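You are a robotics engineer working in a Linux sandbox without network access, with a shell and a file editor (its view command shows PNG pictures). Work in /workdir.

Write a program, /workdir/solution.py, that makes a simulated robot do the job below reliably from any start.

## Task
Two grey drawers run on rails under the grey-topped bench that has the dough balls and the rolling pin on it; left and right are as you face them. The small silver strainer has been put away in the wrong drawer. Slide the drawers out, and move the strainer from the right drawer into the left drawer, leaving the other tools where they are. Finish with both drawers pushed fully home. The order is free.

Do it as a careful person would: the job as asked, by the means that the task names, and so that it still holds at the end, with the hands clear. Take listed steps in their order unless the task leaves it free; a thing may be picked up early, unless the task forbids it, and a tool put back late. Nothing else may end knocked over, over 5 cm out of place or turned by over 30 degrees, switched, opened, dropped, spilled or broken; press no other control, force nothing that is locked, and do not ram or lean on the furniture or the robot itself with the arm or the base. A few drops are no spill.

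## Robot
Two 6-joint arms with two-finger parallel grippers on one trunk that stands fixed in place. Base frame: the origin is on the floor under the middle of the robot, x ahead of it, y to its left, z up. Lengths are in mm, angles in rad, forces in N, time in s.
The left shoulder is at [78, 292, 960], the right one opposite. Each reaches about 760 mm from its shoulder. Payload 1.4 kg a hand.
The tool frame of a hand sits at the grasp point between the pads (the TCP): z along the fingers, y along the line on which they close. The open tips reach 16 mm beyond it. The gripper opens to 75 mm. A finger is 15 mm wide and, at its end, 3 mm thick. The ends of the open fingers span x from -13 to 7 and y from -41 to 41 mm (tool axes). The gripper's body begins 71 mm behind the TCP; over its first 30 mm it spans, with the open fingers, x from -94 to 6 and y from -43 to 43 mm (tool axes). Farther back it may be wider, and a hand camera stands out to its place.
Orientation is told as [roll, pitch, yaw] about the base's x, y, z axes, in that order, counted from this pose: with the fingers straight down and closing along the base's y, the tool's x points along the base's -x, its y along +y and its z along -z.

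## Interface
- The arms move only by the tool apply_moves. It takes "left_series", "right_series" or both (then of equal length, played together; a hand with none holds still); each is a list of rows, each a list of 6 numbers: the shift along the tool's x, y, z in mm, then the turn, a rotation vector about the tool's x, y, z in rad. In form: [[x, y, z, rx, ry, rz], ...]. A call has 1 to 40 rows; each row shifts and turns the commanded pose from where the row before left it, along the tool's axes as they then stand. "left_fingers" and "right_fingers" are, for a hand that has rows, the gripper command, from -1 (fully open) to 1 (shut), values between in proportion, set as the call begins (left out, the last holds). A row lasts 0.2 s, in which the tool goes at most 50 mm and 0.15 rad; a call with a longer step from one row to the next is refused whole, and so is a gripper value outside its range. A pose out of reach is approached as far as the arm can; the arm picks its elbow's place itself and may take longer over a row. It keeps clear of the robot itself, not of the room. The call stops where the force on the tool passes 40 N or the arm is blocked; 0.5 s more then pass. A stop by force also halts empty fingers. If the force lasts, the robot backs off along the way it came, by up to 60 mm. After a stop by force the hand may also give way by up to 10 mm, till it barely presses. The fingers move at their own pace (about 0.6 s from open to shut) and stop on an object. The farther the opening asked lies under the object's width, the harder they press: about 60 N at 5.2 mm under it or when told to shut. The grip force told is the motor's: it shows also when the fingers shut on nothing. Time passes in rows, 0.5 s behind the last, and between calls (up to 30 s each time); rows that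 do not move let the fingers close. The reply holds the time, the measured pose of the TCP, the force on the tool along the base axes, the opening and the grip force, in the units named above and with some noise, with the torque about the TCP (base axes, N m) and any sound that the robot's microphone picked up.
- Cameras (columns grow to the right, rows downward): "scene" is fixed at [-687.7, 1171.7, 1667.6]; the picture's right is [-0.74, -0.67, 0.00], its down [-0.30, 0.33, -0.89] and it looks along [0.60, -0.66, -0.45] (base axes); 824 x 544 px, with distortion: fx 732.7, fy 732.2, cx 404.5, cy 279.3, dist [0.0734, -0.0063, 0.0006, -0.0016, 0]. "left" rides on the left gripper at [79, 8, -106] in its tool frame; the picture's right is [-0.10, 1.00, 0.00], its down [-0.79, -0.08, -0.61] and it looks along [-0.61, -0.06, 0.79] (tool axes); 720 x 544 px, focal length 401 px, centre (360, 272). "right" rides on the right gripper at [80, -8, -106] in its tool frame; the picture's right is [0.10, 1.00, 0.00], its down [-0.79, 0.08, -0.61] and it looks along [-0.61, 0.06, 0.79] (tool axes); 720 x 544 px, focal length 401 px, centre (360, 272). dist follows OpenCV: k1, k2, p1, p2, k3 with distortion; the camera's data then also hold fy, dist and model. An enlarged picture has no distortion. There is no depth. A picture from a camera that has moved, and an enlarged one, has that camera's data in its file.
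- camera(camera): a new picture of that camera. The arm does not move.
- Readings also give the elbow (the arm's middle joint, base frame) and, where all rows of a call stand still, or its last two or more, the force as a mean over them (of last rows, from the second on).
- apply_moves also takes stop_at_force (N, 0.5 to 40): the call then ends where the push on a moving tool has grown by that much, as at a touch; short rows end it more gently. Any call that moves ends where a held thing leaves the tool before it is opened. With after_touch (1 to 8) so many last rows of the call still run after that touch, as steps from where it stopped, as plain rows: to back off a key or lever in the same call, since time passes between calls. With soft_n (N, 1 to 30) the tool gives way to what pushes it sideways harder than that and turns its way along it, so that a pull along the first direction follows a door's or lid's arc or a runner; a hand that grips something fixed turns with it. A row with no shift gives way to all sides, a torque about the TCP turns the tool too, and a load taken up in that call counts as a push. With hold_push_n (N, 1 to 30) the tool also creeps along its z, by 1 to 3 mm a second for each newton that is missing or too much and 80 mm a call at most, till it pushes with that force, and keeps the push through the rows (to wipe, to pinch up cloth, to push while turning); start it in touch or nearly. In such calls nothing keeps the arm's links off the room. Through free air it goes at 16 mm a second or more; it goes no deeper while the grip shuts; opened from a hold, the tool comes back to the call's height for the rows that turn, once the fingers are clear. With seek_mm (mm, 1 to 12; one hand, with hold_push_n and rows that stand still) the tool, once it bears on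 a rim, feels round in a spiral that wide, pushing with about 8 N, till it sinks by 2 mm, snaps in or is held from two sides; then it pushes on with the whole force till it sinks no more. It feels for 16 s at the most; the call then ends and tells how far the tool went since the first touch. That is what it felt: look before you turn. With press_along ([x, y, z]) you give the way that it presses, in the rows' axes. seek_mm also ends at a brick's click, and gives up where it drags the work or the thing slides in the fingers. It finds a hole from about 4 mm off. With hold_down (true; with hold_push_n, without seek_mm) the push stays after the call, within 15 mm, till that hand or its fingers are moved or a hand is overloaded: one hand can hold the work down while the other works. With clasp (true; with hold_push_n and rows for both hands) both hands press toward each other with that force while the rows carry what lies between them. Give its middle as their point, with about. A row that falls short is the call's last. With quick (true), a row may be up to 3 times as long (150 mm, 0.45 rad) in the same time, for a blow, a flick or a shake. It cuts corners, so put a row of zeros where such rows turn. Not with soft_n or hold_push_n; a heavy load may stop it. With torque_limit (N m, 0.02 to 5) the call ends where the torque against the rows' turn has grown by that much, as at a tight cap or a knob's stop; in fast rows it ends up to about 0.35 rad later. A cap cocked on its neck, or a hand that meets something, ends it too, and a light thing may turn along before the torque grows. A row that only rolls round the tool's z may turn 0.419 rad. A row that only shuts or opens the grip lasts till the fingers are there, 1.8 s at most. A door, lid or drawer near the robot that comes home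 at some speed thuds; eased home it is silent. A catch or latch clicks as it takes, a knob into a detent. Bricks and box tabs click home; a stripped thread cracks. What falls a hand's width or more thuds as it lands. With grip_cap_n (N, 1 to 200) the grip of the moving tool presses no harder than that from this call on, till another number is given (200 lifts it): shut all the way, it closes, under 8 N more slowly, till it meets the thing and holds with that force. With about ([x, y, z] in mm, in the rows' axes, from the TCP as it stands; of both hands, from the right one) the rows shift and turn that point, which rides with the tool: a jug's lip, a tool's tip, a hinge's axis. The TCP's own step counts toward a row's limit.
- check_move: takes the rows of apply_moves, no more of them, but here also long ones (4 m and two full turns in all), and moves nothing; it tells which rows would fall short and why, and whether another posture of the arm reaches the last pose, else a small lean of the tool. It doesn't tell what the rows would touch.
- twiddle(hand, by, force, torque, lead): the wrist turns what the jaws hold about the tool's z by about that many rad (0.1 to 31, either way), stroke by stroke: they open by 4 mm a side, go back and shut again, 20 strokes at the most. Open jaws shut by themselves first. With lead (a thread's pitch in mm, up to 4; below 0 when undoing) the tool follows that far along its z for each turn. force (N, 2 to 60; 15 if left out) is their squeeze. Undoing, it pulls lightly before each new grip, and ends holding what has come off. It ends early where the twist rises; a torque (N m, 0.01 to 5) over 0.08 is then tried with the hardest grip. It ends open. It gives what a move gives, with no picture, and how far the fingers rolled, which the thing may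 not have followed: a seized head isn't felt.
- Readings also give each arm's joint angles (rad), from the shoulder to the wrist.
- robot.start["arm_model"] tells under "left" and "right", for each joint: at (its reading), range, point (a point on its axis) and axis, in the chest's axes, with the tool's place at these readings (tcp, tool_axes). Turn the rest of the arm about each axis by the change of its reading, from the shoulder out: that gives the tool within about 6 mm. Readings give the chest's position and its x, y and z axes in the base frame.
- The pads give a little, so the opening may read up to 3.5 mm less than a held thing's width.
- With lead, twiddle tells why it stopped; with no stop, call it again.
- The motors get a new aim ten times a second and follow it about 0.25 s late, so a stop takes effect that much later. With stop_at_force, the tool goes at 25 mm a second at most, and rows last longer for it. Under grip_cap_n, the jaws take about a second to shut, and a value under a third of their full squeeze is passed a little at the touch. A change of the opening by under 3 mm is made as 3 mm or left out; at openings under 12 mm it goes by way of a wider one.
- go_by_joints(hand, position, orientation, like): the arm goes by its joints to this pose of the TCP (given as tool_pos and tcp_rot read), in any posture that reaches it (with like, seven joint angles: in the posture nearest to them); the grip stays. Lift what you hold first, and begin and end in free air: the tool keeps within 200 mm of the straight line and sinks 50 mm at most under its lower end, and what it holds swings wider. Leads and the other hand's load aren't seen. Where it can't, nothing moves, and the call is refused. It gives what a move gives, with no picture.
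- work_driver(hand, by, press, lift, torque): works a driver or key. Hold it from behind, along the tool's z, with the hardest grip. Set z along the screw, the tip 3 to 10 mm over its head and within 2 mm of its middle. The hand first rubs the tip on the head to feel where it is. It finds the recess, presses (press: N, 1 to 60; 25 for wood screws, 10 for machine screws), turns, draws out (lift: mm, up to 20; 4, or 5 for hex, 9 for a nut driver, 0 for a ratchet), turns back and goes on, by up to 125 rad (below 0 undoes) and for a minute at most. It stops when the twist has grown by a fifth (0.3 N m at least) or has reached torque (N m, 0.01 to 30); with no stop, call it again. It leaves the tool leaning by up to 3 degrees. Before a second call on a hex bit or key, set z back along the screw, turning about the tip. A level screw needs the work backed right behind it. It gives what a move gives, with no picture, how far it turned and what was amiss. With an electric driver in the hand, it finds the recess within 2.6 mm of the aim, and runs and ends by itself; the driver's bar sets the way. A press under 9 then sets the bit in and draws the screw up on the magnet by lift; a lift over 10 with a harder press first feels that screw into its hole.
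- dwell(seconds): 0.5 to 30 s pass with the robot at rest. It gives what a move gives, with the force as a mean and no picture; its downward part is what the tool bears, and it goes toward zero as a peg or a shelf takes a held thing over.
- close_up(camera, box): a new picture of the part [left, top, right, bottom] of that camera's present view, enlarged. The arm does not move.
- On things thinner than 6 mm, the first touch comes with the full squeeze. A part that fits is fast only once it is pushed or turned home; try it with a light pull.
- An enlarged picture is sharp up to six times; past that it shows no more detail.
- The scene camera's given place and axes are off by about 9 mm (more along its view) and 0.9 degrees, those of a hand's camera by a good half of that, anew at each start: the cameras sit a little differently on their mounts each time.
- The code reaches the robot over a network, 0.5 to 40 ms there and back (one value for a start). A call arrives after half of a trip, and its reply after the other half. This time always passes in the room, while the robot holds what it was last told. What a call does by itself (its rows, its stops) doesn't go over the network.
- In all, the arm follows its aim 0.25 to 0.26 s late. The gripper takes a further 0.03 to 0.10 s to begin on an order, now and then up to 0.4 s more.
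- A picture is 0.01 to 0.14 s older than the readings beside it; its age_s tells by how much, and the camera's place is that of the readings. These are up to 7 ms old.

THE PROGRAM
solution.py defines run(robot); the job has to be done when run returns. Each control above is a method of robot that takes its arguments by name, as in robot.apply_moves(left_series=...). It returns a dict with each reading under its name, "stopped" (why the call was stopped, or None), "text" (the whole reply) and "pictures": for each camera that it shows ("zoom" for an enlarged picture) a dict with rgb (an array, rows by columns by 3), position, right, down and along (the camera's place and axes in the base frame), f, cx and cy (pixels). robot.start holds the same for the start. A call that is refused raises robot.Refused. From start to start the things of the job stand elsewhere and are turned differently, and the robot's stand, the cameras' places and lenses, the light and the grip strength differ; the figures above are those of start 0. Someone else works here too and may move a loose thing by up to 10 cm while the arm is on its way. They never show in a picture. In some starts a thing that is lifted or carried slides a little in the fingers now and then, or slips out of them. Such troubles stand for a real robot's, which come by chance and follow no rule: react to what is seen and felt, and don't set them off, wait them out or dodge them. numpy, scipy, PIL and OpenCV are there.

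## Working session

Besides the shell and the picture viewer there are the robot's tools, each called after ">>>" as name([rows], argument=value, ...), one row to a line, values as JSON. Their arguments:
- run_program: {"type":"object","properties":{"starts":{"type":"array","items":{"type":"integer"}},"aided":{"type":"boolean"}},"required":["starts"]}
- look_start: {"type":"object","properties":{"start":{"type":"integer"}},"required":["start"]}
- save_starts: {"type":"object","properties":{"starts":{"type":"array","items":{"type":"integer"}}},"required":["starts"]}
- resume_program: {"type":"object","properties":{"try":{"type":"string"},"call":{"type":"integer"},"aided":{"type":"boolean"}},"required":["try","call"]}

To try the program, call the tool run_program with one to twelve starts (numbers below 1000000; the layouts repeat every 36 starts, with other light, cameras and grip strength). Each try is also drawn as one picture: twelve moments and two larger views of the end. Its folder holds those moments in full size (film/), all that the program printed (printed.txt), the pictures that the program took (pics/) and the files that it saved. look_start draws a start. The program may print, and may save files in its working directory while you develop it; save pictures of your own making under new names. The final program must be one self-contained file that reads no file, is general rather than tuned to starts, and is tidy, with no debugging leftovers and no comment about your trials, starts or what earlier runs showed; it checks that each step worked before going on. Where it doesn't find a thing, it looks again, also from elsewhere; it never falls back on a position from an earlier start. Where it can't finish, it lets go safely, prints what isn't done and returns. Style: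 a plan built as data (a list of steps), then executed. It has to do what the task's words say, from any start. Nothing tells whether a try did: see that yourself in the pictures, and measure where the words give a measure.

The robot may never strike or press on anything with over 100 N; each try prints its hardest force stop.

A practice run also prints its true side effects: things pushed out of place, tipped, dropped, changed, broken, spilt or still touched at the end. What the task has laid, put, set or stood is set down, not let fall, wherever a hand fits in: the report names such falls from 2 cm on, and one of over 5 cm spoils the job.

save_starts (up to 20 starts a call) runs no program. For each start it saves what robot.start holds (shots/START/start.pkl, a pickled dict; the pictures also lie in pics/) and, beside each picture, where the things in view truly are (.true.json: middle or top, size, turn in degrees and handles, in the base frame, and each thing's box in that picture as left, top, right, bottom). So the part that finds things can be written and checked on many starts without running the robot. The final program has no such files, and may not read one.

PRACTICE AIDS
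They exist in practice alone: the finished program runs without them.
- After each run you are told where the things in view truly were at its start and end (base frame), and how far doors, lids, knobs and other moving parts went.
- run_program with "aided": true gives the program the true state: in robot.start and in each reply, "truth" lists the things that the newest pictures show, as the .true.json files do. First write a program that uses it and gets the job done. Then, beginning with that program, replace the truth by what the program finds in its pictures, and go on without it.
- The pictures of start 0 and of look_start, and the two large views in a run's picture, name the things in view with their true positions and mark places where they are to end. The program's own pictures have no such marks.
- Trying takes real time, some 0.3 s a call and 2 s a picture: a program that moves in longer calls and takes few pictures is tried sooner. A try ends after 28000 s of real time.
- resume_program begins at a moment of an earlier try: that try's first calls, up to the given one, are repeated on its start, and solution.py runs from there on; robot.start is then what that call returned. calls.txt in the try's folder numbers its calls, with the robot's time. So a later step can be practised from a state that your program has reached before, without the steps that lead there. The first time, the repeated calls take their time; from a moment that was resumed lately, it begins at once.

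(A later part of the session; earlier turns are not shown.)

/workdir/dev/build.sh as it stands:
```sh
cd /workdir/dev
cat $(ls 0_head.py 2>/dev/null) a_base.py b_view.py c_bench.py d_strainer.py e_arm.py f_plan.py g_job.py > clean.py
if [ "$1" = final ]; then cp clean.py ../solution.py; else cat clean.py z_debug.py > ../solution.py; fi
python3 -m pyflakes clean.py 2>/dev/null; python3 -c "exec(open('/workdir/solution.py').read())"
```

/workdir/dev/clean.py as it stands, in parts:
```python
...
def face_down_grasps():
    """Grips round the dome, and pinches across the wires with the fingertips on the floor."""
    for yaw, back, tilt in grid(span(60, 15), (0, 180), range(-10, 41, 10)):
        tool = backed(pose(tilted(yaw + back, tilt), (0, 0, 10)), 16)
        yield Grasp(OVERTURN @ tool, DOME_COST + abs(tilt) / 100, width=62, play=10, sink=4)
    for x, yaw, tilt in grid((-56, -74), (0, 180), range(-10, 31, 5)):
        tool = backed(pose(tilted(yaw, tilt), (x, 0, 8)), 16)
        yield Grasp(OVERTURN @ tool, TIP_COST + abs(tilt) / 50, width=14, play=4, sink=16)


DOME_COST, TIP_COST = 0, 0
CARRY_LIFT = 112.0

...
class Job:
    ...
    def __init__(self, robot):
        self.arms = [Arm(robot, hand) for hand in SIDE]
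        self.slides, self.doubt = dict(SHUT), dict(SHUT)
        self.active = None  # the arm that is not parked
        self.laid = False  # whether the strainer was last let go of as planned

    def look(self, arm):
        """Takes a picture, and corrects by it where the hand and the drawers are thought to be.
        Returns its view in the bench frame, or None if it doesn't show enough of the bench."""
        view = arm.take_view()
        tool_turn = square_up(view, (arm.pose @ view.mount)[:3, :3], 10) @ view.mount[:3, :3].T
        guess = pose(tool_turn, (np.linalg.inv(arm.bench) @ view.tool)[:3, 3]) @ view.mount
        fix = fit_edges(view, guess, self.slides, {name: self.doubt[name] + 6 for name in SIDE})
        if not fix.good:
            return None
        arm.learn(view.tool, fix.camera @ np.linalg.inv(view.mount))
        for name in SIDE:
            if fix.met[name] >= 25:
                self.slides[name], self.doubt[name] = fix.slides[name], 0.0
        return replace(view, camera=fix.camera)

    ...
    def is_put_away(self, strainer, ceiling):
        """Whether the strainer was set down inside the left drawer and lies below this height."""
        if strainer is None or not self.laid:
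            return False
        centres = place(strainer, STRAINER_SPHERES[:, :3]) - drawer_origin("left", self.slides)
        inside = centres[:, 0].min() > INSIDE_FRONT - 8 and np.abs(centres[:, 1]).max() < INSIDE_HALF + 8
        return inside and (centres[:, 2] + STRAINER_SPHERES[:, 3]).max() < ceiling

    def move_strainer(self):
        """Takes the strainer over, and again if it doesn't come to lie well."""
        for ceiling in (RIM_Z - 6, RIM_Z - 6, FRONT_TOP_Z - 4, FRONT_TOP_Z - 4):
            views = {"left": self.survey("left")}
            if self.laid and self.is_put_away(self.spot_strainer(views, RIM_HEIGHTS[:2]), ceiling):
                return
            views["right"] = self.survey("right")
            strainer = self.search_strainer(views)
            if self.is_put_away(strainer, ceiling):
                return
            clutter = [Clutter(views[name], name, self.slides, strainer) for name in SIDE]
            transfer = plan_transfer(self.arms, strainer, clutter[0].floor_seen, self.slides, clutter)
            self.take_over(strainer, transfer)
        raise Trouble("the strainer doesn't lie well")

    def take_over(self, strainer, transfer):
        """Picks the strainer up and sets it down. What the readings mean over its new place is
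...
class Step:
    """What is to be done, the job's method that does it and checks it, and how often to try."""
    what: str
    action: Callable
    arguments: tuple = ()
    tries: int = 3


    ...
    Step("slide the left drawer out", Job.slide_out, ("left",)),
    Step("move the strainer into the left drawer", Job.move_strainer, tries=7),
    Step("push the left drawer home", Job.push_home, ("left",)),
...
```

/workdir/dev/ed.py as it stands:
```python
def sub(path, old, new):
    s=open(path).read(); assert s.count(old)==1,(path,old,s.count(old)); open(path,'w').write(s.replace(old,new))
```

```bash
cd /workdir/dev; cat > /tmp/e.py <<'EOF'
from ed import sub
sub('f_plan.py','DOME_COST + abs(tilt) / 100, width=62, play=10, sink=4','abs(tilt) / 100, width=62, play=10, sink=8')
sub('f_plan.py','TIP_COST + abs(tilt) / 50','abs(tilt) / 50')
sub('f_plan.py','DOME_COST, TIP_COST = 0, 0\n','')
sub('g_job.py','''                self.slides[name], self.doubt[name] = fix.slides[name], 0.0
''','''                trust = 1.0 if self.doubt[name] else 0.4
                self.slides[name] += trust * (fix.slides[name] - self.slides[name])
                self.doubt[name] = 0.0
''')
sub('g_job.py','''        self.laid = False  # whether the strainer was last let go of as planned
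''','''        self.laid = False  # whether the strainer was last let go of as planned
        self.transfers = 0
''')
sub('g_job.py','''        """Whether the strainer was set down inside the left drawer and lies below this height."""
        if strainer is None or not self.laid:
            return False''','''        """Whether the strainer lies inside the left drawer and below this height. If it fell
        there it is taken up and set down properly, unless that has failed time and again."""
        if strainer is None or not (self.laid or self.transfers > 4):
            return False''')
sub('g_job.py','''            self.take_over(strainer, transfer)
''','''            self.transfers += 1
            self.take_over(strainer, transfer)
''')
sub('g_job.py','    tries: int = 3','    tries: int = 4')
sub('g_job.py','Job.move_strainer, tries=7','Job.move_strainer, tries=8')
EOF
python3 /tmp/e.py 2>&1 || PYTHONPATH=. python3 /tmp/e.py; sh build.sh; grep -c "transfers" clean.py
```

```text
Traceback (most recent call last):
  File "/tmp/e.py", line 1, in <module>
    from ed import sub
ModuleNotFoundError: No module named 'ed'
6
```

>>> run_program(starts=[68,69,70,71,77,78,80,81,82,83,85,86], aided=true)

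```text
start 68: the program ran to its end; ended at 419 s after 444 calls; force stops 0; side effects: none; picture: runs/017_start68/film.png
truly, at the start (base frame, mm): right shaping bench drawer middle [790.0, -180.0, 723.0], slid to 0.0 (shut 0.0, open 320.0); left shaping bench drawer middle [790.0, 180.0, 723.0], slid to 0.0 (shut 0.0, open 320.0)
truly, at the end (base frame, mm): right shaping bench drawer middle [790.0, -180.0, 723.0], slid to 0.0 (shut 0.0, open 320.0); left shaping bench drawer middle [790.0, 180.0, 723.0], slid to 0.0 (shut 0.0, open 320.0); tea strainer middle [906.0, 142.0, 720.0], turned 1.0 degrees
truly, parts that move: right shaping bench drawer slides from 0 (shut) to 320 (open) mm: 0 at the start, 0 to 315.8 on the way, 0 at the end; left shaping bench drawer slides from 0 (shut) to 320 (open) mm: 0 at the start, 0 to 318.5 on the way, 0 at the end
The strainer lies in the left drawer, and both drawers are home.

start 69: the program ran to its end; ended at 391 s after 384 calls; force stops 0; side effects: none; picture: runs/017_start69/film.png
truly, at the start (base frame, mm): right shaping bench drawer middle [840.0, -230.0, 723.0], slid to 0.0 (shut 0.0, open 320.0); left shaping bench drawer middle [840.0, 130.0, 723.0], slid to 0.0 (shut 0.0, open 320.0)
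truly, at the end (base frame, mm): right shaping bench drawer middle [840.0, -230.0, 723.0], slid to 0.0 (shut 0.0, open 320.0); left shaping bench drawer middle [840.0, 130.0, 723.0], slid to 0.0 (shut 0.0, open 320.0); tea strainer middle [796.0, 144.0, 720.0], turned 97.0 degrees
truly, parts that move: right shaping bench drawer slides from 0 (shut) to 320 (open) mm: 0 at the start, 0 to 312.9 on the way, 0 at the end; left shaping bench drawer slides from 0 (shut) to 320 (open) mm: 0 at the start, 0 to 317.7 on the way, 0 at the end
The strainer lies in the left drawer, and both drawers are home.

start 70: the program ran to its end; ended at 418 s after 456 calls; force stops 0; side effects: none; picture: runs/017_start70/film.png
truly, at the start (base frame, mm): right shaping bench drawer middle [790.0, -180.0, 723.0], slid to 0.0 (shut 0.0, open 320.0); left shaping bench drawer middle [790.0, 180.0, 723.0], slid to 0.0 (shut 0.0, open 320.0)
truly, at the end (base frame, mm): right shaping bench drawer middle [790.0, -180.0, 723.0], slid to 0.0 (shut 0.0, open 320.0); left shaping bench drawer middle [790.0, 180.0, 723.0], slid to 0.0 (shut 0.0, open 320.0); tea strainer middle [799.0, 86.0, 733.0], turned 148.0 degrees; left shaping bench drawer inside top [872.0, 180.0, 696.0], turned -90.0 degrees
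truly, parts that move: right shaping bench drawer slides from 0 (shut) to 320 (open) mm: 0 at the start, 0 to 315.6 on the way, 0 at the end; left shaping bench drawer slides from 0 (shut) to 320 (open) mm: 0 at the start, 0 to 316.9 on the way, 0 at the end
The strainer lies in the left drawer, and both drawers are home.

start 71: the program ran to its end; ended at 470 s after 509 calls; force stops 0; side effects: none; picture: runs/017_start71/film.png
truly, at the start (base frame, mm): right shaping bench drawer middle [690.0, -80.0, 723.0], slid to 0.0 (shut 0.0, open 320.0); left shaping bench drawer middle [690.0, 280.0, 723.0], slid to 0.0 (shut 0.0, open 320.0); rolling pin middle [640.0, 430.0, 908.0], turned -90.0 degrees; flour bowl middle [700.0, -180.0, 915.0], turned -180.0 degrees; dough ball middle [720.0, 100.0, 899.0]; dough in a tub middle [750.0, -450.0, 907.0], turned 180.0 degrees; dough tub middle [750.0, -450.0, 944.0], turned -90.0 degrees; dough tub lid middle [750.0, -450.0, 1003.0], turned -90.0 degrees; pastry brush middle [770.0, 500.0, 886.0], turned -100.0 degrees; potato masher middle [772.0, -133.0, 726.0], turned -178.0 degrees; flour scoop middle [772.0, 180.0, 717.0], turned 179.0 degrees; whisk middle [772.0, 280.0, 723.0], turned 179.0 degrees; dough ball middle [830.0, 200.0, 899.0]
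truly, at the end (base frame, mm): right shaping bench drawer middle [690.0, -80.0, 723.0], slid to -0.0 (shut 0.0, open 320.0); left shaping bench drawer middle [690.0, 280.0, 723.0], slid to 0.0 (shut 0.0, open 320.0); rolling pin middle [640.0, 430.0, 908.0], turned -90.0 degrees
truly, parts that move: right shaping bench drawer slides from 0 (shut) to 320 (open) mm: 0 at the start, 0 to 261.5 on the way, -0 at the end; left shaping bench drawer slides from 0 (shut) to 320 (open) mm: 0 at the start, 0 to 251.7 on the way, 0 at the end
The strainer lies in the left drawer, and both drawers are home.

start 77: the program ran to its end; ended at 432 s after 467 calls; force stops 0; side effects: none; picture: runs/017_start77/film.png
truly, at the start (base frame, mm): right shaping bench drawer middle [790.0, -80.0, 723.0], slid to 0.0 (shut 0.0, open 320.0); left shaping bench drawer middle [790.0, 280.0, 723.0], slid to 0.0 (shut 0.0, open 320.0); rolling pin middle [740.0, 430.0, 908.0], turned -90.0 degrees; flour bowl middle [800.0, -180.0, 915.0], turned -180.0 degrees
truly, at the end (base frame, mm): right shaping bench drawer middle [790.0, -80.0, 723.0], slid to 0.0 (shut 0.0, open 320.0); left shaping bench drawer middle [790.0, 280.0, 723.0], slid to 0.0 (shut 0.0, open 320.0); tea strainer middle [840.0, 336.0, 720.0], turned 2.0 degrees
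truly, parts that move: right shaping bench drawer slides from 0 (shut) to 320 (open) mm: 0 at the start, 0 to 315 on the way, 0 at the end; left shaping bench drawer slides from 0 (shut) to 320 (open) mm: 0 at the start, 0 to 317.7 on the way, 0 at the end
The strainer lies in the left drawer, and both drawers are home.

start 78: the program ran to its end; ended at 456 s after 511 calls; force stops 0; side effects: none; picture: runs/017_start78/film.png
truly, at the start (base frame, mm): right shaping bench drawer middle [740.0, -180.0, 723.0], slid to 0.0 (shut 0.0, open 320.0); left shaping bench drawer middle [740.0, 180.0, 723.0], slid to 0.0 (shut 0.0, open 320.0); rolling pin middle [690.0, 330.0, 908.0], turned -90.0 degrees; flour bowl middle [750.0, -280.0, 915.0], turned -180.0 degrees; pastry brush middle [820.0, 400.0, 886.0], turned -100.0 degrees
truly, at the end (base frame, mm): right shaping bench drawer middle [740.0, -180.0, 723.0], slid to 0.0 (shut 0.0, open 320.0); left shaping bench drawer middle [740.0, 180.0, 723.0], slid to 0.0 (shut 0.0, open 320.0); tea strainer middle [717.0, 91.0, 733.0], turned 131.0 degrees; rolling pin middle [690.0, 330.0, 908.0], turned -90.0 degrees
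truly, parts that move: right shaping bench drawer slides from 0 (shut) to 320 (open) mm: 0 at the start, 0 to 312.7 on the way, 0 at the end; left shaping bench drawer slides from 0 (shut) to 320 (open) mm: 0 at the start, 0 to 309.8 on the way, 0 at the end
The strainer lies in the left drawer, and both drawers are home.

start 80: the program ran to its end; ended at 651 s after 690 calls; force stops 3, the hardest at 73 N; side effects: none; picture: runs/017_start80/film.png
truly, at the start (base frame, mm): right shaping bench drawer middle [790.0, -130.0, 723.0], slid to 0.0 (shut 0.0, open 320.0); left shaping bench drawer middle [790.0, 230.0, 723.0], slid to 0.0 (shut 0.0, open 320.0)
truly, at the end (base frame, mm): right shaping bench drawer middle [790.0, -130.0, 723.0], slid to 0.0 (shut 0.0, open 320.0); left shaping bench drawer middle [790.0, 230.0, 723.0], slid to 0.0 (shut 0.0, open 320.0); tea strainer middle [763.0, 148.0, 731.0], turned 140.0 degrees
truly, parts that move: right shaping bench drawer slides from 0 (shut) to 320 (open) mm: 0 at the start, 0 to 317.7 on the way, 0 at the end; left shaping bench drawer slides from 0 (shut) to 320 (open) mm: 0 at the start, 0 to 302 on the way, 0 at the end
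Trying to move the strainer into the left drawer: the strainer was missed
Trying to move the strainer into the left drawer: the left arm was stopped: stopped in row 2 (left hand): the force on the tool passed its limit at 40 N (the readings are from after the stop); the commanded pose is now the measured one
The strainer lies in the left drawer, and both drawers are home.

start 81: the program ran to its end; ended at 417 s after 449 calls; force stops 0; side effects: none; picture: runs/017_start81/film.png
truly, at the start (base frame, mm): right shaping bench drawer middle [790.0, -180.0, 723.0], slid to 0.0 (shut 0.0, open 320.0); left shaping bench drawer middle [790.0, 180.0, 723.0], slid to 0.0 (shut 0.0, open 320.0); tea strainer middle [914.0, -180.0, 720.0], turned -178.0 degrees; rolling pin middle [740.0, 330.0, 908.0], turned -90.0 degrees; flour bowl middle [800.0, -280.0, 915.0], turned -180.0 degrees
truly, at the end (base frame, mm): right shaping bench drawer middle [790.0, -180.0, 723.0], slid to 0.0 (shut 0.0, open 320.0); left shaping bench drawer middle [790.0, 180.0, 723.0], slid to 0.0 (shut 0.0, open 320.0); tea strainer middle [787.0, 122.0, 727.0], turned 167.0 degrees
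truly, parts that move: right shaping bench drawer slides from 0 (shut) to 320 (open) mm: 0 at the start, 0 to 319.8 on the way, 0 at the end; left shaping bench drawer slides from 0 (shut) to 320 (open) mm: 0 at the start, 0 to 312.7 on the way, 0 at the end
The strainer lies in the left drawer, and both drawers are home.

start 82: the program ran to its end; ended at 406 s after 424 calls; force stops 0; side effects: none; picture: runs/017_start82/film.png
truly, at the start (base frame, mm): right shaping bench drawer middle [790.0, -180.0, 723.0], slid to 0.0 (shut 0.0, open 320.0); left shaping bench drawer middle [790.0, 180.0, 723.0], slid to 0.0 (shut 0.0, open 320.0); tea strainer middle [912.0, -180.0, 720.0], turned -178.0 degrees; rolling pin middle [740.0, 330.0, 908.0], turned -90.0 degrees; flour bowl middle [800.0, -280.0, 915.0], turned -180.0 degrees
truly, at the end (base frame, mm): right shaping bench drawer middle [790.0, -180.0, 723.0], slid to 0.0 (shut 0.0, open 320.0); left shaping bench drawer middle [790.0, 180.0, 723.0], slid to 0.0 (shut 0.0, open 320.0); tea strainer middle [799.0, 129.0, 728.0], turned 166.0 degrees
truly, parts that move: right shaping bench drawer slides from 0 (shut) to 320 (open) mm: 0 at the start, 0 to 317.5 on the way, 0 at the end; left shaping bench drawer slides from 0 (shut) to 320 (open) mm: 0 at the start, 0 to 318.1 on the way, 0 at the end
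The strainer lies in the left drawer, and both drawers are home.

start 83: the program ran to its end; ended at 386 s after 410 calls; force stops 0; side effects: none; picture: runs/017_start83/film.png
truly, at the start (base frame, mm): right shaping bench drawer middle [790.0, -180.0, 723.0], slid to 0.0 (shut 0.0, open 320.0); left shaping bench drawer middle [790.0, 180.0, 723.0], slid to 0.0 (shut 0.0, open 320.0); tea strainer middle [908.0, -180.0, 720.0], turned -178.0 degrees; rolling pin middle [740.0, 330.0, 908.0], turned -90.0 degrees; flour bowl middle [800.0, -280.0, 915.0], turned -180.0 degrees
truly, at the end (base frame, mm): right shaping bench drawer middle [790.0, -180.0, 723.0], slid to 0.0 (shut 0.0, open 320.0); left shaping bench drawer middle [790.0, 180.0, 723.0], slid to 0.0 (shut 0.0, open 320.0); tea strainer middle [797.0, 127.0, 720.0], turned 172.0 degrees
truly, parts that move: right shaping bench drawer slides from 0 (shut) to 320 (open) mm: 0 at the start, 0 to 319.1 on the way, 0 at the end; left shaping bench drawer slides from 0 (shut) to 320 (open) mm: 0 at the start, 0 to 316.6 on the way, 0 at the end
The strainer lies in the left drawer, and both drawers are home.

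start 85: the program ran to its end; ended at 602 s after 673 calls; force stops 0; side effects: none; picture: runs/017_start85/film.png
truly, at the start (base frame, mm): right shaping bench drawer middle [740.0, -180.0, 723.0], slid to 0.0 (shut 0.0, open 320.0); left shaping bench drawer middle [740.0, 180.0, 723.0], slid to 0.0 (shut 0.0, open 320.0); tea strainer middle [843.0, -180.0, 720.0], turned -178.0 degrees; rolling pin middle [690.0, 330.0, 908.0], turned -90.0 degrees; flour bowl middle [750.0, -280.0, 915.0], turned -180.0 degrees; pastry brush middle [820.0, 400.0, 886.0], turned -100.0 degrees
truly, at the end (base frame, mm): right shaping bench drawer middle [740.0, -180.0, 723.0], slid to 0.0 (shut 0.0, open 320.0); left shaping bench drawer middle [740.0, 180.0, 723.0], slid to 0.0 (shut 0.0, open 320.0); tea strainer middle [842.0, 231.0, 720.0], turned -1.0 degrees; left shaping bench drawer inside top [822.0, 180.0, 696.0], turned -90.0 degrees
truly, parts that move: right shaping bench drawer slides from 0 (shut) to 320 (open) mm: 0 at the start, 0 to 310.6 on the way, 0 at the end; left shaping bench drawer slides from 0 (shut) to 320 (open) mm: 0 at the start, 0 to 312.3 on the way, 0 at the end
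The strainer lies in the left drawer, and both drawers are home.

start 86: the program ran to its end; ended at 434 s after 487 calls; force stops 0; side effects: none; picture: runs/017_start86/film.png
truly, at the start (base frame, mm): right shaping bench drawer middle [690.0, -130.0, 723.0], slid to 0.0 (shut 0.0, open 320.0); left shaping bench drawer middle [690.0, 230.0, 723.0], slid to 0.0 (shut 0.0, open 320.0); tea strainer middle [745.0, -130.0, 720.0], turned -178.0 degrees; rolling pin middle [640.0, 380.0, 908.0], turned -90.0 degrees; flour bowl middle [700.0, -230.0, 915.0], turned -180.0 degrees; pastry brush middle [770.0, 450.0, 886.0], turned -100.0 degrees; dough in a tub middle [750.0, -500.0, 907.0], turned 180.0 degrees; dough tub middle [750.0, -500.0, 944.0], turned -90.0 degrees; dough ball middle [720.0, 50.0, 899.0]; wooden spatula middle [772.0, 330.0, 702.0], turned -178.0 degrees; dough tub lid middle [750.0, -500.0, 1003.0], turned -90.0 degrees; whisk middle [772.0, 230.0, 723.0], turned 179.0 degrees
truly, at the end (base frame, mm): right shaping bench drawer middle [690.0, -130.0, 723.0], slid to -0.0 (shut 0.0, open 320.0); left shaping bench drawer middle [690.0, 230.0, 723.0], slid to 0.0 (shut 0.0, open 320.0); tea strainer middle [688.0, 287.0, 721.0], turned 165.0 degrees; left shaping bench drawer inside top [772.0, 230.0, 696.0], turned -90.0 degrees; rolling pin middle [640.0, 380.0, 908.0], turned -90.0 degrees
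truly, parts that move: right shaping bench drawer slides from 0 (shut) to 320 (open) mm: 0 at the start, 0 to 269.7 on the way, -0 at the end; left shaping bench drawer slides from 0 (shut) to 320 (open) mm: 0 at the start, 0 to 251.4 on the way, 0 at the end
The strainer lies in the left drawer, and both drawers are home.
```

```bash
cd /workdir/runs; for r in 017_*; do echo "== $r"; grep -h "TRANSFER\|PEEK\|^HAND\|HELD\|TROUBLE in take_over\|TROUBLE in run_rows\|SHORT" $r/log.txt | cut -c1-190; grep -c "thud" $r/log.txt; done
```

```text
== 017_start68
TRANSFER 5.38 right width 14 [-59.5   0.    6.1] z [ 5.   0.  -8.7] out [-85.   0.  70.] to [ 13.2 140.  731.9] 0 in [-50.   0.  70.] 4.6s
PEEK 21 [-0.2 -3.   1.5] [-0.1 -0.4 -0.9] 0.64 0.67 [318.5, 315.8] [607.0, -123.0, 720.0] 7.0 3 [694.0, 745.0]
HAND 22 17.2 [318.5, 315.8] [608.0, -125.0, 720.0] 8.0 2 [695.0, 745.0]
HELD 23 [-44.2 139.2 723.7] [318.5, 315.8] [587.0, 140.0, 722.0] 4.0 21 [687.0, 757.0]
HAND 24 26.1 [318.5, 315.8] [587.0, 142.0, 720.0] 0.0 3 [694.0, 745.0]
1
== 017_start69
TRANSFER 3.59 right width 14 [-75.2   0.    6.9] z [ 1.7  0.  -9.8] out [-85.   0.  40.] to [-193.3  236.   731. ] 90 in [ 0.  0. 70.] 8.6s
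PEEK 21 [ 2.2  0.7 -1.5] [-3.1  0.7  0.7] 0.56 0.64 [317.7, 312.9] [634.0, -230.0, 720.0] 2.0 3 [694.0, 745.0]
HAND 22 17.2 [317.7, 312.9] [634.0, -229.0, 720.0] 1.0 1 [695.0, 744.0]
HELD 23 [-187.9  170.3  731.2] [317.7, 312.9] [483.0, 145.0, 737.0] 89.0 16 [695.0, 779.0]
HAND 24 26.1 [317.7, 312.9] [479.0, 147.0, 728.0] 94.0 14 [685.0, 771.0]
0
== 017_start70
TRANSFER 3.42 right width 14 [-57.2   1.    6.8] z [ 1.7 -1.4 -9.8] out [-85.   0.  40.] to [-192.9  124.   730. ] 149 in [ 0.  0. 70.] 4.8s
PEEK 21 [0.1 9.2 1.4] [0.  0.2 0.1] 0.55 0.65 [316.9, 315.6] [580.0, -161.0, 720.0] -2.0 0 [696.0, 743.0]
HAND 22 16.6 [316.9, 315.6] [585.0, -162.0, 720.0] -2.0 1 [695.0, 745.0]
HELD 23 [-141.5   95.3  744. ] [316.9, 315.6] [480.0, 80.0, 742.0] 145.0 18 [692.0, 793.0]
HAND 24 25.6 [316.9, 315.6] [479.0, 84.0, 735.0] 147.0 20 [680.0, 789.0]
0
== 017_start71
TRANSFER 2.50 left width 4 [23.1 23.7  3.2] z [-4.6  3.9 -8. ] out [-85.   0.  70.] to [-112.  292.  730.] 140 in [ 0.  0. 70.] 3.7s
PEEK 27 [-0.4  3.2  3.2] [-2.  -2.  -0.1] 0.59 0.59 [251.7, 261.5] [510.0, -32.0, 720.0] -178.0 3 [694.0, 745.0]
HAND 28 3.8 [251.7, 261.5] [513.0, -35.0, 720.0] -179.0 5 [693.0, 747.0]
HELD 29 [-145.6  287.   756.3] [251.7, 261.5] [437.0, 358.0, 727.0] 138.0 12 [695.0, 758.0]
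HAND 30 16.1 [251.7, 261.5] [436.0, 351.0, 725.0] 139.0 4 [695.0, 755.0]
1
== 017_start77
TRANSFER 1.55 left width 14 [-56.    1.9   6.7] z [ 0.  -2.8 -9.6] out [-25.   0.  70.] to [-50.4 236.  730. ] 0 in [-25.   0.  70.] 4.4s
PEEK 24 [  3.7 -20.5   2.6] [-0.1  0.7  2.9] 0.56 0.66 [317.7, 315.0] [510.0, -76.0, 720.0] 3.0 3 [694.0, 745.0]
HAND 25 16.7 [317.7, 315.0] [512.0, -75.0, 720.0] -1.0 1 [695.0, 744.0]
HELD 26 [-107.1  238.8  723.6] [317.7, 315.0] [525.0, 338.0, 724.0] -1.0 6 [692.0, 757.0]
HAND 27 26.7 [317.7, 315.0] [523.0, 339.0, 720.0] -1.0 1 [695.0, 744.0]
0
== 017_start78
TRANSFER 2.50 right width 14 [-56.    1.    6.9] z [ 0.  -1.4 -9.9] out [ 0.  0. 70.] to [-201.6  124.   730. ] 140 in [ 0.  0. 70.] 4.1s
PEEK 26 [-4.2 -1.9  4. ] [-0.5 -0.4 -0.9] 0.59 0.75 [309.8, 312.7] [457.0, -170.0, 720.0] -7.0 3 [694.0, 745.0]
HAND 27 17.2 [309.8, 312.7] [457.0, -173.0, 720.0] -6.0 0 [696.0, 743.0]
HELD 28 [-158.7   89.7  733.4] [309.8, 312.7] [407.0, 95.0, 728.0] 138.0 9 [690.0, 767.0]
HAND 29 26.2 [309.8, 312.7] [407.0, 90.0, 724.0] 136.0 12 [686.0, 763.0]
1
== 017_start80
TRANSFER 2.93 left width 14 [-59.    1.7   6.1] z [ 4.2 -2.5 -8.7] out [-50.   0.  70.] to [-21.4 236.  730. ] 30 in [-25.   0.  70.] 4.8s
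PEEK 21 [ -3.  -10.3   4.3] [-2.4 -0.2 -2.1] 0.61 0.68 [302.0, 317.7] [564.0, -126.0, 720.0] -5.0 3 [694.0, 745.0]
HAND 22 0.0 [302.0, 317.7] [578.0, -153.0, 720.0] 2.0 5 [693.0, 746.0]
HELD 23 [ -60.4 -183.   738. ] [302.0, 317.7] [578.0, -154.0, 720.0] 2.0 3 [694.0, 745.0]
HAND 24 25.8 [302.0, 317.7] [578.0, -154.0, 720.0] 2.0 3 [694.0, 745.0]
TRANSFER 4.10 left width 14 [-59.    2.6   5.8] z [ 4.2 -3.7 -8.3] out [-50.   0.  70.] to [-203.5   68.   731. ] -90 in [ 0.  0. 70.] 3.9s
PEEK 36 [  2.5 -10.   15.5] [-4.1 -1.3 -0.7] 0.53 0.61 [302.0, 317.7] [578.0, -154.0, 720.0] 2.0 3 [694.0, 745.0]
TROUBLE in run_rows the left arm was stopped: stopped in row 2 (left hand): the force on the tool passed its limit at 40 N (the readings are from after the stop); the commanded pose is now t
TRANSFER 4.63 right width 14 [-58.4   2.7   6. ] z [ 3.4 -3.8 -8.6] out [-85.   0.  70.] to [-195.6  132.   730. ] 140 in [ 0.  0. 70.] 4.1s
PEEK 47 [-1.   3.4  3.4] [ 0.2 -1.5 -0.5] 0.48 0.61 [302.0, 317.7] [578.0, -154.0, 720.0] 2.0 3 [694.0, 745.0]
HAND 48 16.3 [302.0, 317.7] [588.0, -156.0, 720.0] 3.0 2 [695.0, 745.0]
HELD 49 [-151.1   94.5  729.6] [302.0, 317.7] [462.0, 150.0, 730.0] 139.0 13 [685.0, 774.0]
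HAND 50 26.2 [302.0, 317.7] [462.0, 150.0, 731.0] 139.0 15 [683.0, 780.0]
TROUBLE in run_rows the left arm was stopped: stopped in row 11 (left hand): the force on the tool passed its limit at 73 N (the readings are from after the stop); the commanded pose is now 
TROUBLE in run_rows the left arm was stopped: stopped in row 3 (left hand): the force on the tool passed its limit at 40 N (the readings are from after the stop); the commanded pose is now t
0
== 017_start81
TRANSFER 3.36 right width 4 [ 13.5 -30.2   3.2] z [-5.7 -2.1 -8. ] out [-50.   0.  40.] to [-197.7  116.   731. ] 180 in [ 0.  0. 70.] 3.7s
PEEK 23 [-2.  -4.1 -0.2] [-4.6 -3.6  1.4] 0.54 0.60 [312.7, 319.8] [594.0, -179.0, 720.0] -178.0 3 [694.0, 745.0]
HAND 24 4.8 [312.7, 319.8] [598.0, -183.0, 721.0] 177.0 7 [692.0, 750.0]
HELD 25 [-205.   149.8  750.2] [312.7, 319.8] [472.0, 122.0, 725.0] 170.0 23 [686.0, 764.0]
HAND 26 15.8 [312.7, 319.8] [474.0, 121.0, 728.0] 166.0 11 [686.0, 770.0]
1
== 017_start82
TRANSFER 3.27 right width 4 [ 13.5 -30.2   3.2] z [-5.7 -2.1 -8. ] out [-50.   0.  40.] to [-202.9  116.   731. ] 170 in [ 0.  0. 70.] 4.2s
PEEK 21 [-6.4  2.3  2.1] [-1.5 -3.  -3.1] 0.51 0.57 [318.1, 317.4] [594.0, -179.0, 720.0] -178.0 3 [694.0, 745.0]
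HAND 22 4.8 [318.1, 317.4] [596.0, -177.0, 720.0] -180.0 1 [695.0, 744.0]
HELD 23 [-201.8  157.   758.8] [318.1, 317.4]
HAND 24 16.3 [318.1, 317.4]
1
== 017_start83
TRANSFER 3.92 right width 4 [ 13.5 -30.2   3.2] z [-5.7 -2.1 -8. ] out [-25.   0.  40.] to [-201.2  116.   731. ] 180 in [ 0.  0. 70.] 3.9s
PEEK 21 [-3.6  1.1  1.8] [-0.4 -3.  -2.3] 0.67 0.70 [316.6, 319.1] [589.0, -179.0, 720.0] -178.0 3 [694.0, 745.0]
HAND 22 5.2 [316.6, 319.1] [590.0, -179.0, 720.0] -179.0 1 [695.0, 744.0]
HELD 23 [-206.6  152.6  753. ] [316.6, 319.1]
HAND 24 15.5 [316.6, 319.1]
1
== 017_start85
TRANSFER 2.71 right width 4 [ 23.1 -23.7   3.2] z [-4.6 -3.9 -8. ] out [-50.   0.  70.] to [-187.2  124.   730. ] -110 in [ 0.  0. 40.] 3.8s
PEEK 25 [-2.1  0.6  1.7] [ 0.2 -2.8 -1.2] 0.69 0.69 [312.3, 310.6] [532.0, -179.0, 720.0] -178.0 3 [694.0, 745.0]
HAND 26 3.0 [312.3, 310.6] [535.0, -169.0, 721.0] -177.0 7 [692.0, 749.0]
HELD 27 [-211.6  119.3  756. ] [312.3, 310.6] [405.0, 180.0, 752.0] -109.0 24 [693.0, 811.0]
HAND 28 15.8 [312.3, 310.6] [403.0, 168.0, 745.0] -106.0 31 [676.0, 813.0]
TRANSFER 2.52 left width 14 [-59.    0.    6.3] z [ 4.2  0.  -9.1] out [-25.   0.  40.] to [ -4. 228. 730.] 0 in [-50.   0.  70.] 7.9s
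PEEK 39 [-2.6  2.7  1.5] [-0.6  1.1 -2. ] 0.56 0.65 [312.3, 310.6] [403.0, 168.0, 745.0] -106.0 31 [676.0, 813.0]
HAND 40 16.8 [312.2, 310.6] [404.0, 168.0, 744.0] -107.0 29 [677.0, 811.0]
HELD 41 [-56.4 227.6 731.4] [312.2, 310.6] [530.0, 230.0, 720.0] 0.0 0 [696.0, 743.0]
HAND 42 25.7 [312.2, 310.6] [530.0, 231.0, 720.0] -1.0 3 [694.0, 745.0]
0
== 017_start86
  SHORT
TRANSFER 1.69 left width 4 [ 13.1 -31.2   3.6] z [-4.5  0.4 -8.9] out [-50.   0.  40.] to [-128.  252.  730.] 170 in [ 0.  0. 70.] 4.0s
PEEK 25 [-4.6 -1.5  2.5] [-1.2  1.2 -1. ] 0.40 0.52 [251.4, 269.7] [475.0, -129.0, 720.0] -178.0 3 [694.0, 745.0]
HAND 26 5.0 [251.4, 269.7] [473.0, -130.0, 720.0] 178.0 3 [693.0, 748.0]
HELD 27 [-133.7  284.5  741.8] [251.4, 269.7] [442.0, 293.0, 725.0] 167.0 4 [696.0, 753.0]
HAND 28 15.9 [251.4, 269.7] [441.0, 289.0, 723.0] 167.0 3 [697.0, 749.0]
2
```

```bash
cd /workdir/runs/017_start80; grep -n "LOOK\|MOUNT\|BENCH\|STROKE\|DRAG\|STRAINER\|TROUBLE in run" log.txt | cut -c1-200
```

```text
5:MOUNT [-0.4  4.1 -0.7]
10:MOUNT [-7.5 -1.1 10.9]
15:BENCH [624.4  41.4   0. ] [ 0.   0.  -0.7]
18:STROKE right 320.0 ('right', array([90., 30.,  0.]), 320.0) 1.2s
22:LOOK 7 right good [11, 45, 26] 0.69 corr [-1.8 -4.1  2.7] [-0.8 -0.3  0.1] off [ 1.8  8.6 -3.7] slides [0.  0.6] [0.0, 0.0] [882.0, -127.0, 720.0] -5.0 0 [696.0, 743.0]
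36:DRAG (array([-1., -0., -0.]), np.float64(319.44866465817216)) {'to_stop': False} stopped False [-319.2 -182.4  749.5]
39:LOOK 8 right good [56, 51, 42] 0.65 corr [ 0.5  1.3 -1.4] [ 0.2 -0.1  0. ] off [ 1.3  7.3 -2.3] slides [ -1.  319.7] [0.0, 317.7] [564.0, -126.0, 720.0] -5.0 3 [694.0, 745.0]
40:STROKE right 320.0 None 0.1s
41:STROKE left 320.0 ('left', array([-90.,  35.,  10.]), 310.2714521135305) 1.2s
47:LOOK 9 left good [57, 0, 24] 0.78 corr [ 3.7 -6.  -1. ] [0.2 0.5 0.2] off [-3.6  1.5  4.9] slides [ -0.1 319.7] [0.0, 317.7] [564.0, -126.0, 720.0] -5.0 3 [694.0, 745.0]
60:DRAG (array([-1., -0., -0.]), np.float64(310.33230575548464)) {'to_stop': False} stopped False [-308.   164.8  745. ]
63:LOOK 10 left good [51, 0, 64] 0.70 corr [-0.6 13.2  3.3] [-2.4  1.4  1. ] off [ -3.2 -11.8   1.6] slides [312.4 319.7] [302.0, 317.7] [564.0, -126.0, 720.0] -5.0 3 [694.0, 745.0]
64:STROKE left 320.0 None 0.1s
68:LOOK 11 left good [67, 19, 92] 0.85 corr [ -0.5 -13.7   0.8] [2.5 1.9 0.2] off [-2.5  1.9  0.8] slides [309.  319.7] [302.0, 317.7] [564.0, -126.0, 720.0] -5.0 3 [694.0, 745.0]
71:LOOK 12 left good [72, 28, 69] 0.76 corr [-0.  -3.1  2.6] [ 1.  -0.2 -0.1] off [-2.4  5.1 -1.9] slides [307.3 320.2] [302.0, 317.7] [564.0, -126.0, 720.0] -5.0 3 [694.0, 745.0]
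74:LOOK 13 left good [0, 0, 109] 0.84 corr [-1.   2.7 -2.9] [-0.7 -0.2 -0.2] off [-1.5  2.4  1.1] slides [307.3 320.2] [302.0, 317.7] [564.0, -126.0, 720.0] -5.0 3 [694.0, 745.0]
77:LOOK 14 left good [104, 0, 97] 0.89 corr [-1.7  3.4 -1.5] [-0.4 -0.4  0.3] off [ 0.1 -1.   2.6] slides [306.4 320.2] [302.0, 317.7] [564.0, -126.0, 720.0] -5.0 3 [694.0, 745.0]
83:LOOK 15 right good [3, 45, 111] 0.80 corr [ 1.5  2.5 -1.7] [ 0.3 -0.6  0.2] off [-0.3  4.8 -0.6] slides [306.4 319.8] [302.0, 317.7] [564.0, -126.0, 720.0] -5.0 3 [694.0, 745.0]
86:LOOK 16 right good [0, 70, 81] 0.68 corr [-0.4 -1.7 -0.1] [ 0.4 -0.4 -0.1] off [ 0.2  6.6 -0.5] slides [306.4 319.8] [302.0, 317.7] [564.0, -126.0, 720.0] -5.0 3 [694.0, 745.0]
89:LOOK 17 right good [0, 8, 86] 0.73 corr [-0.2  0.9 -1.3] [-0.1  0.  -0.1] off [0.3 5.7 0.8] slides [306.4 319.8] [302.0, 317.7] [564.0, -126.0, 720.0] -5.0 3 [694.0, 745.0]
92:LOOK 18 right good [19, 86, 81] 0.82 corr [1.6 1.5 1.2] [-0.8 -0.4  0.2] off [-1.3  4.2 -0.5] slides [306.4 319. ] [302.0, 317.7] [564.0, -126.0, 720.0] -5.0 3 [694.0, 745.0]
93:STRAINER [11, 12, 13, 14] [-156.4  176.9  729.6] 152 [ 11.3 -42.2  37.1] [-0.4  0.5] 0.31 0.32 3.3s
94:STRAINER [11, 12, 13, 14] [105.6  48.4 698.5] -90 [  0.5  -1.1 -57.3] [ 0.3 -0.3] 0.28 0.33 3.1s
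95:STRAINER [15, 16, 17, 18] [ -12.6 -177.9  730.6] -4 [13.8 -0.1 55.6] [ 0.6 -0.1] 0.58 0.62 3.3s
96:STRAINER [15, 16, 17, 18] [101.6 -44.1 697.8] 108 [  0.1  -0.7 -57.3] [-0.1  0.1] 0.37 0.48 3.2s
102:LOOK 19 left good [0, 0, 54] 0.81 corr [ 2.1 -8.9 -7.2] [-1.3  0.2 -1.7] off [-1.9  7.9  9.9] slides [306.4 319. ] [302.0, 317.7] [564.0, -126.0, 720.0] -5.0 3 [694.0, 745.0]
105:LOOK 20 left good [0, 0, 74] 0.58 corr [-2.5 11.3 -1.9] [-0.6 -0.6  3.8] off [ 0.5 -3.4 11.8] slides [306.4 319. ] [302.0, 317.7] [564.0, -126.0, 720.0] -5.0 3 [694.0, 745.0]
143:LOOK 25 left good [79, 15, 128] 0.93 corr [ -2.  -15.7  14.6] [ 2.4  0.9 -0.5] off [-0.5  2.   1.5] slides [304.7 319. ] [302.0, 317.7] [578.0, -154.0, 720.0] 2.0 3 [694.0, 745.0]
146:LOOK 26 left good [87, 25, 86] 0.82 corr [ 1.  -3.4  1.9] [ 1.  -0.2 -0.2] off [-1.5  5.4 -0.4] slides [304.7 320.7] [302.0, 317.7] [578.0, -154.0, 720.0] 2.0 3 [694.0, 745.0]
149:LOOK 27 left good [0, 0, 133] 0.89 corr [ 0.   3.1 -2.3] [-0.7 -0.1 -0.1] off [-1.5  2.3  1.9] slides [304.7 320.7] [302.0, 317.7] [578.0, -154.0, 720.0] 2.0 3 [694.0, 745.0]
152:LOOK 28 left good [97, 0, 86] 0.82 corr [-0.9  2.9 -0.9] [-0.3 -0.4  0.3] off [-0.6 -0.6  2.9] slides [304.5 320.7] [302.0, 317.7] [578.0, -154.0, 720.0] 2.0 3 [694.0, 745.0]
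157:LOOK 29 right good [3, 43, 107] 0.74 corr [ 1.9 -0.4 -1.1] [ 0.4  0.  -0. ] off [-3.1  4.6  0.7] slides [304.5 319.3] [302.0, 317.7] [578.0, -154.0, 720.0] 2.0 3 [694.0, 745.0]
160:LOOK 30 right good [0, 65, 94] 0.74 corr [-3.  -2.   0.9] [ 0.4 -0.4 -0.1] off [-0.1  6.6 -0.3] slides [304.5 318.9] [302.0, 317.7] [578.0, -154.0, 720.0] 2.0 3 [694.0, 745.0]
163:LOOK 31 right good [0, 11, 86] 0.73 corr [-2.2 -0.3  0.2] [-0.3 -0.1 -0.3] off [ 2.1  6.8 -0.5] slides [304.5 318.9] [302.0, 317.7] [578.0, -154.0, 720.0] 2.0 3 [694.0, 745.0]
166:LOOK 32 right good [16, 92, 73] 0.81 corr [0.4 1.5 0.9] [-0.7 -0.2  0.4] off [ 1.7  5.4 -1.4] slides [304.5 319.2] [302.0, 317.7] [578.0, -154.0, 720.0] 2.0 3 [694.0, 745.0]
167:STRAINER [25, 26, 27, 28] [-37.7  90.5 730.9] 14 [ 12.2 -38.6  40.6] [ 0.9 -0.1] 0.31 0.33 3.6s
168:STRAINER [25, 26, 27, 28] [104.3  49.6 699.3] -50 [  0.9  -0.9 -57.3] [ 1.  -0.5] 0.29 0.33 3.3s
169:STRAINER [29, 30, 31, 32] [   1.2 -201.3  731.5] 3 [14.4 -0.2 55.5] [ 1.5 -0.6] 0.60 0.63 3.5s
170:STRAINER [29, 30, 31, 32] [  15.8 -210.   698.7] -2 [ -0.    1.  -57.3] [0.7 1.2] 0.39 0.41 3.2s
176:LOOK 33 left good [30, 53, 65] 0.80 corr [-0.1  1.7  3.2] [-1.  -1.2  0.3] off [-0.5 -2.2 -0.3] slides [305.7 320.4] [302.0, 317.7] [578.0, -154.0, 720.0] 2.0 3 [694.0, 745.0]
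179:LOOK 34 left BAD [0, 0, 31] 0.30 corr [0. 0. 0.] [ 0. -0.  0.] off [-0.5 -2.2 -0.3] slides [305.7 320.4] [302.0, 317.7] [578.0, -154.0, 720.0] 2.0 3 [694.0, 745.0]
181:LOOK 35 left BAD [0, 0, 40] 0.30 corr [0. 0. 0.] [-0.  0.  0.] off [-0.5 -2.2 -0.3] slides [305.7 320.4] [302.0, 317.7] [578.0, -154.0, 720.0] 2.0 3 [694.0, 745.0]
200:TROUBLE in run_rows the left arm was stopped: stopped in row 2 (left hand): the force on the tool passed its limit at 40 N (the readings are from after the stop); the commanded pose is now the mea
218:LOOK 37 left good [64, 14, 124] 0.91 corr [  2.8 -14.3  14.2] [-0.9  0.9  0.9] off [-0.7  2.   1. ] slides [305.2 320.4] [302.0, 317.7] [578.0, -154.0, 720.0] 2.0 3 [694.0, 745.0]
221:LOOK 38 left good [91, 22, 79] 0.81 corr [ 1.4 -3.   0.7] [ 1.1 -0.3 -0.2] off [-2.   5.   0.3] slides [304.7 320.4] [302.0, 317.7] [578.0, -154.0, 720.0] 2.0 3 [694.0, 745.0]
224:LOOK 39 left good [0, 0, 146] 0.94 corr [-0.7  3.1 -1.8] [-0.7 -0.1 -0.1] off [-1.4  1.9  2.1] slides [304.7 320.4] [302.0, 317.7] [578.0, -154.0, 720.0] 2.0 3 [694.0, 745.0]
227:LOOK 40 left good [95, 0, 92] 0.86 corr [-0.9  1.8 -2.6] [-0.2 -0.3  0.1] off [-0.5  0.2  4.7] slides [304.6 320.4] [302.0, 317.7] [578.0, -154.0, 720.0] 2.0 3 [694.0, 745.0]
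232:LOOK 41 right good [7, 44, 110] 0.80 corr [ 5.   0.8 -2. ] [ 0.3  0.  -0.1] off [-3.3  4.6  0.6] slides [304.6 317.1] [302.0, 317.7] [578.0, -154.0, 720.0] 2.0 3 [694.0, 745.0]
235:LOOK 42 right good [0, 76, 84] 0.75 corr [-4.2 -2.1  0.4] [ 0.3 -0.4 -0.2] off [0.9 6.6 0.2] slides [304.6 317.7] [302.0, 317.7] [578.0, -154.0, 720.0] 2.0 3 [694.0, 745.0]
238:LOOK 43 right good [0, 10, 88] 0.74 corr [ 0.5  0.9 -1.2] [-0.2  0.1 -0.1] off [0.3 5.7 1.4] slides [304.6 317.7] [302.0, 317.7] [578.0, -154.0, 720.0] 2.0 3 [694.0, 745.0]
241:LOOK 44 right good [13, 93, 71] 0.77 corr [-1.   0.2  2.9] [-0.7 -0.3  0.4] off [ 1.4  5.5 -1.6] slides [304.6 318.4] [302.0, 317.7] [578.0, -154.0, 720.0] 2.0 3 [694.0, 745.0]
242:STRAINER [37, 38, 39, 40] [ 65.4  82.5 730.1] -106 [13.4  1.4 55.7] [0.1 0.3] 0.32 0.34 3.5s
243:STRAINER [37, 38, 39, 40] [102.7  67.7 698.3] -91 [  0.4  -1.  -57.3] [ 0.3 -0.2] 0.28 0.30 3.3s
244:STRAINER [41, 42, 43, 44] [   3.6 -202.2  730.9] 3 [14.  -0.2 55.6] [ 0.9 -0.4] 0.59 0.62 3.4s
245:STRAINER [41, 42, 43, 44] [  15.5 -208.5  698.5] -1 [ -0.1   0.6 -57.3] [0.7 1.2] 0.39 0.41 3.1s
249:LOOK 45 right good [50, 0, 17] 0.99 corr [ 1.   4.2 -4. ] [-0.2 -0.   0.1] off [0.3 1.3 2.5] slides [303.5 318.4] [302.0, 317.7]
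252:LOOK 46 right good [0, 0, 85] 0.83 corr [-2.8  1.4  7.5] [ 0.5  1.2 -0.5] off [ 3.1 -0.2 -5. ] slides [303.5 318.4] [302.0, 317.7] [578.0, -154.0, 720.0] 2.0 3 [694.0, 745.0]
357:LOOK 51 left good [36, 0, 112] 0.86 corr [ 1.2 -2.8  3.7] [ 0.1 -0.3  0.2] off [-1.7  2.9  1. ] slides [303.5 318.4] [302.0, 317.7] [463.0, 149.0, 731.0] 139.0 16 [681.0, 781.0]
360:LOOK 52 left good [87, 22, 72] 0.87 corr [-0.3 -3.   2.1] [ 0.8 -0.2 -0.1] off [-1.4  6.  -1.1] slides [303.9 318.4] [302.0, 317.7] [463.0, 149.0, 731.0] 139.0 16 [681.0, 781.0]
363:LOOK 53 left good [0, 0, 108] 0.81 corr [ 0.2  3.2 -2.1] [-0.4 -0.1 -0.2] off [-1.6  2.8  0.9] slides [303.9 318.4] [302.0, 317.7] [463.0, 149.0, 731.0] 139.0 16 [681.0, 781.0]
366:LOOK 54 left good [81, 0, 95] 0.81 corr [-1.5  3.6 -1.2] [-0.5 -0.3  0.1] off [-0.2 -0.8  2.1] slides [304.7 318.4] [302.0, 317.7] [463.0, 149.0, 731.0] 139.0 16 [681.0, 781.0]
367:STRAINER [51, 52, 53, 54] [-196.2  131.3  730.1] 137 [-1.5 -0.4 57.3] [ 0.1 36.2] 0.61 0.68 2.6s
368:STRAINER [51, 52, 53, 54] [-188.9  125.9  706.3] 136 [-14.3   0.1 -55.5] [ 0.7 43.1] 0.47 0.53 2.5s
369:STROKE left 0.0 ('left', array([-90.,  40.,  10.]), 0.0) 0.8s
373:LOOK 55 left good [58, 0, 43] 0.57 corr [ 3.8 -0.8  5.3] [-2.3  1.8  0.9] off [-3.9  0.1 -3.2] slides [306.3 318.4] [302.0, 317.7] [463.0, 149.0, 731.0] 139.0 16 [681.0, 781.0]
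391:TROUBLE in run_rows the left arm was stopped: stopped in row 11 (left hand): the force on the tool passed its limit at 73 N (the readings are from after the stop); the commanded pose is now the me
393:DRAG (array([1., 0., 0.]), np.float64(306.2745710013939)) {'to_stop': True} stopped True [ -1.1 190.9 750.7]
396:LOOK 56 left good [43, 0, 22] 0.71 corr [-3.  -2.7 -5.8] [ 2.6 -1.8 -0.3] off [-0.9  2.8  2.5] slides [  8.1 318.4] [3.8, 317.7] [759.0, 148.0, 731.0] 140.0 16 [683.0, 780.0]
397:STROKE left 0.0 ('left', array([-90.,  45.,   0.]), 0.0) 0.1s
401:LOOK 57 left good [45, 0, 25] 0.62 corr [-6.3  5.5 -3.6] [-0.2 -0.1 -0.3] off [ 5.3 -2.8  6.1] slides [  9.4 318.4] [3.8, 317.7] [759.0, 148.0, 731.0] 140.0 16 [683.0, 780.0]
422:TROUBLE in run_rows the left arm was stopped: stopped in row 3 (left hand): the force on the tool passed its limit at 40 N (the readings are from after the stop); the commanded pose is now the mea
424:DRAG (array([1., 0., 0.]), np.float64(9.415338232291647)) {'to_stop': True} stopped True [ -5.1 178.9 743.7]
427:LOOK 58 left good [56, 0, 17] 0.73 corr [ 8.8 -2.1 -0.8] [0.1 0.1 0.1] off [-3.4 -0.6  6.9] slides [  1.1 318.4] [0.0, 317.7] [763.0, 148.0, 731.0] 140.0 16 [683.0, 780.0]
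428:STROKE right 0.0 ('right', array([90., 35.,  0.]), 169.16379300851173) 0.9s
434:LOOK 59 right good [70, 49, 54] 0.69 corr [ 1.3 -5.4  5.6] [-0.4 -0.1 -0.1] off [-0.9  6.7 -3.1] slides [ -1.4 318.6] [0.0, 317.7] [763.0, 148.0, 731.0] 140.0 16 [683.0, 780.0]
448:DRAG (array([1., 0., 0.]), np.float64(149.48223730904635)) {'to_stop': False} stopped False [-168.  -177.   749.9]
451:LOOK 60 right good [9, 55, 30] 0.61 corr [ 2.8  0.1 -1.1] [-0.1  0.  -0.2] off [-3.6  6.7 -2. ] slides [ -1.4 170.5] [0.0, 170.1] [763.0, 148.0, 731.0] 140.0 16 [683.0, 780.0]
452:STROKE right 0.0 ('right', array([90., 45.,  0.]), 0.0) 0.6s
456:LOOK 61 right good [22, 50, 58] 0.61 corr [-3.9  1.3  1.8] [-0.1  0.1 -0.1] off [ 0.3  5.3 -3.8] slides [ -1.4 170.3] [0.0, 170.1] [763.0, 148.0, 731.0] 140.0 16 [683.0, 780.0]
475:DRAG (array([1., 0., 0.]), np.float64(170.2835785898475)) {'to_stop': True} stopped True [   2.  -176.7  751. ]
478:LOOK 62 right good [10, 33, 19] 0.57 corr [ 5.2  4.8 -4.2] [-0.2  0.  -0.1] off [-5.   0.6  0.4] slides [-1.4 -3.6] [0.0, 0.0] [763.0, 148.0, 731.0] 140.0 16 [683.0, 780.0]
```

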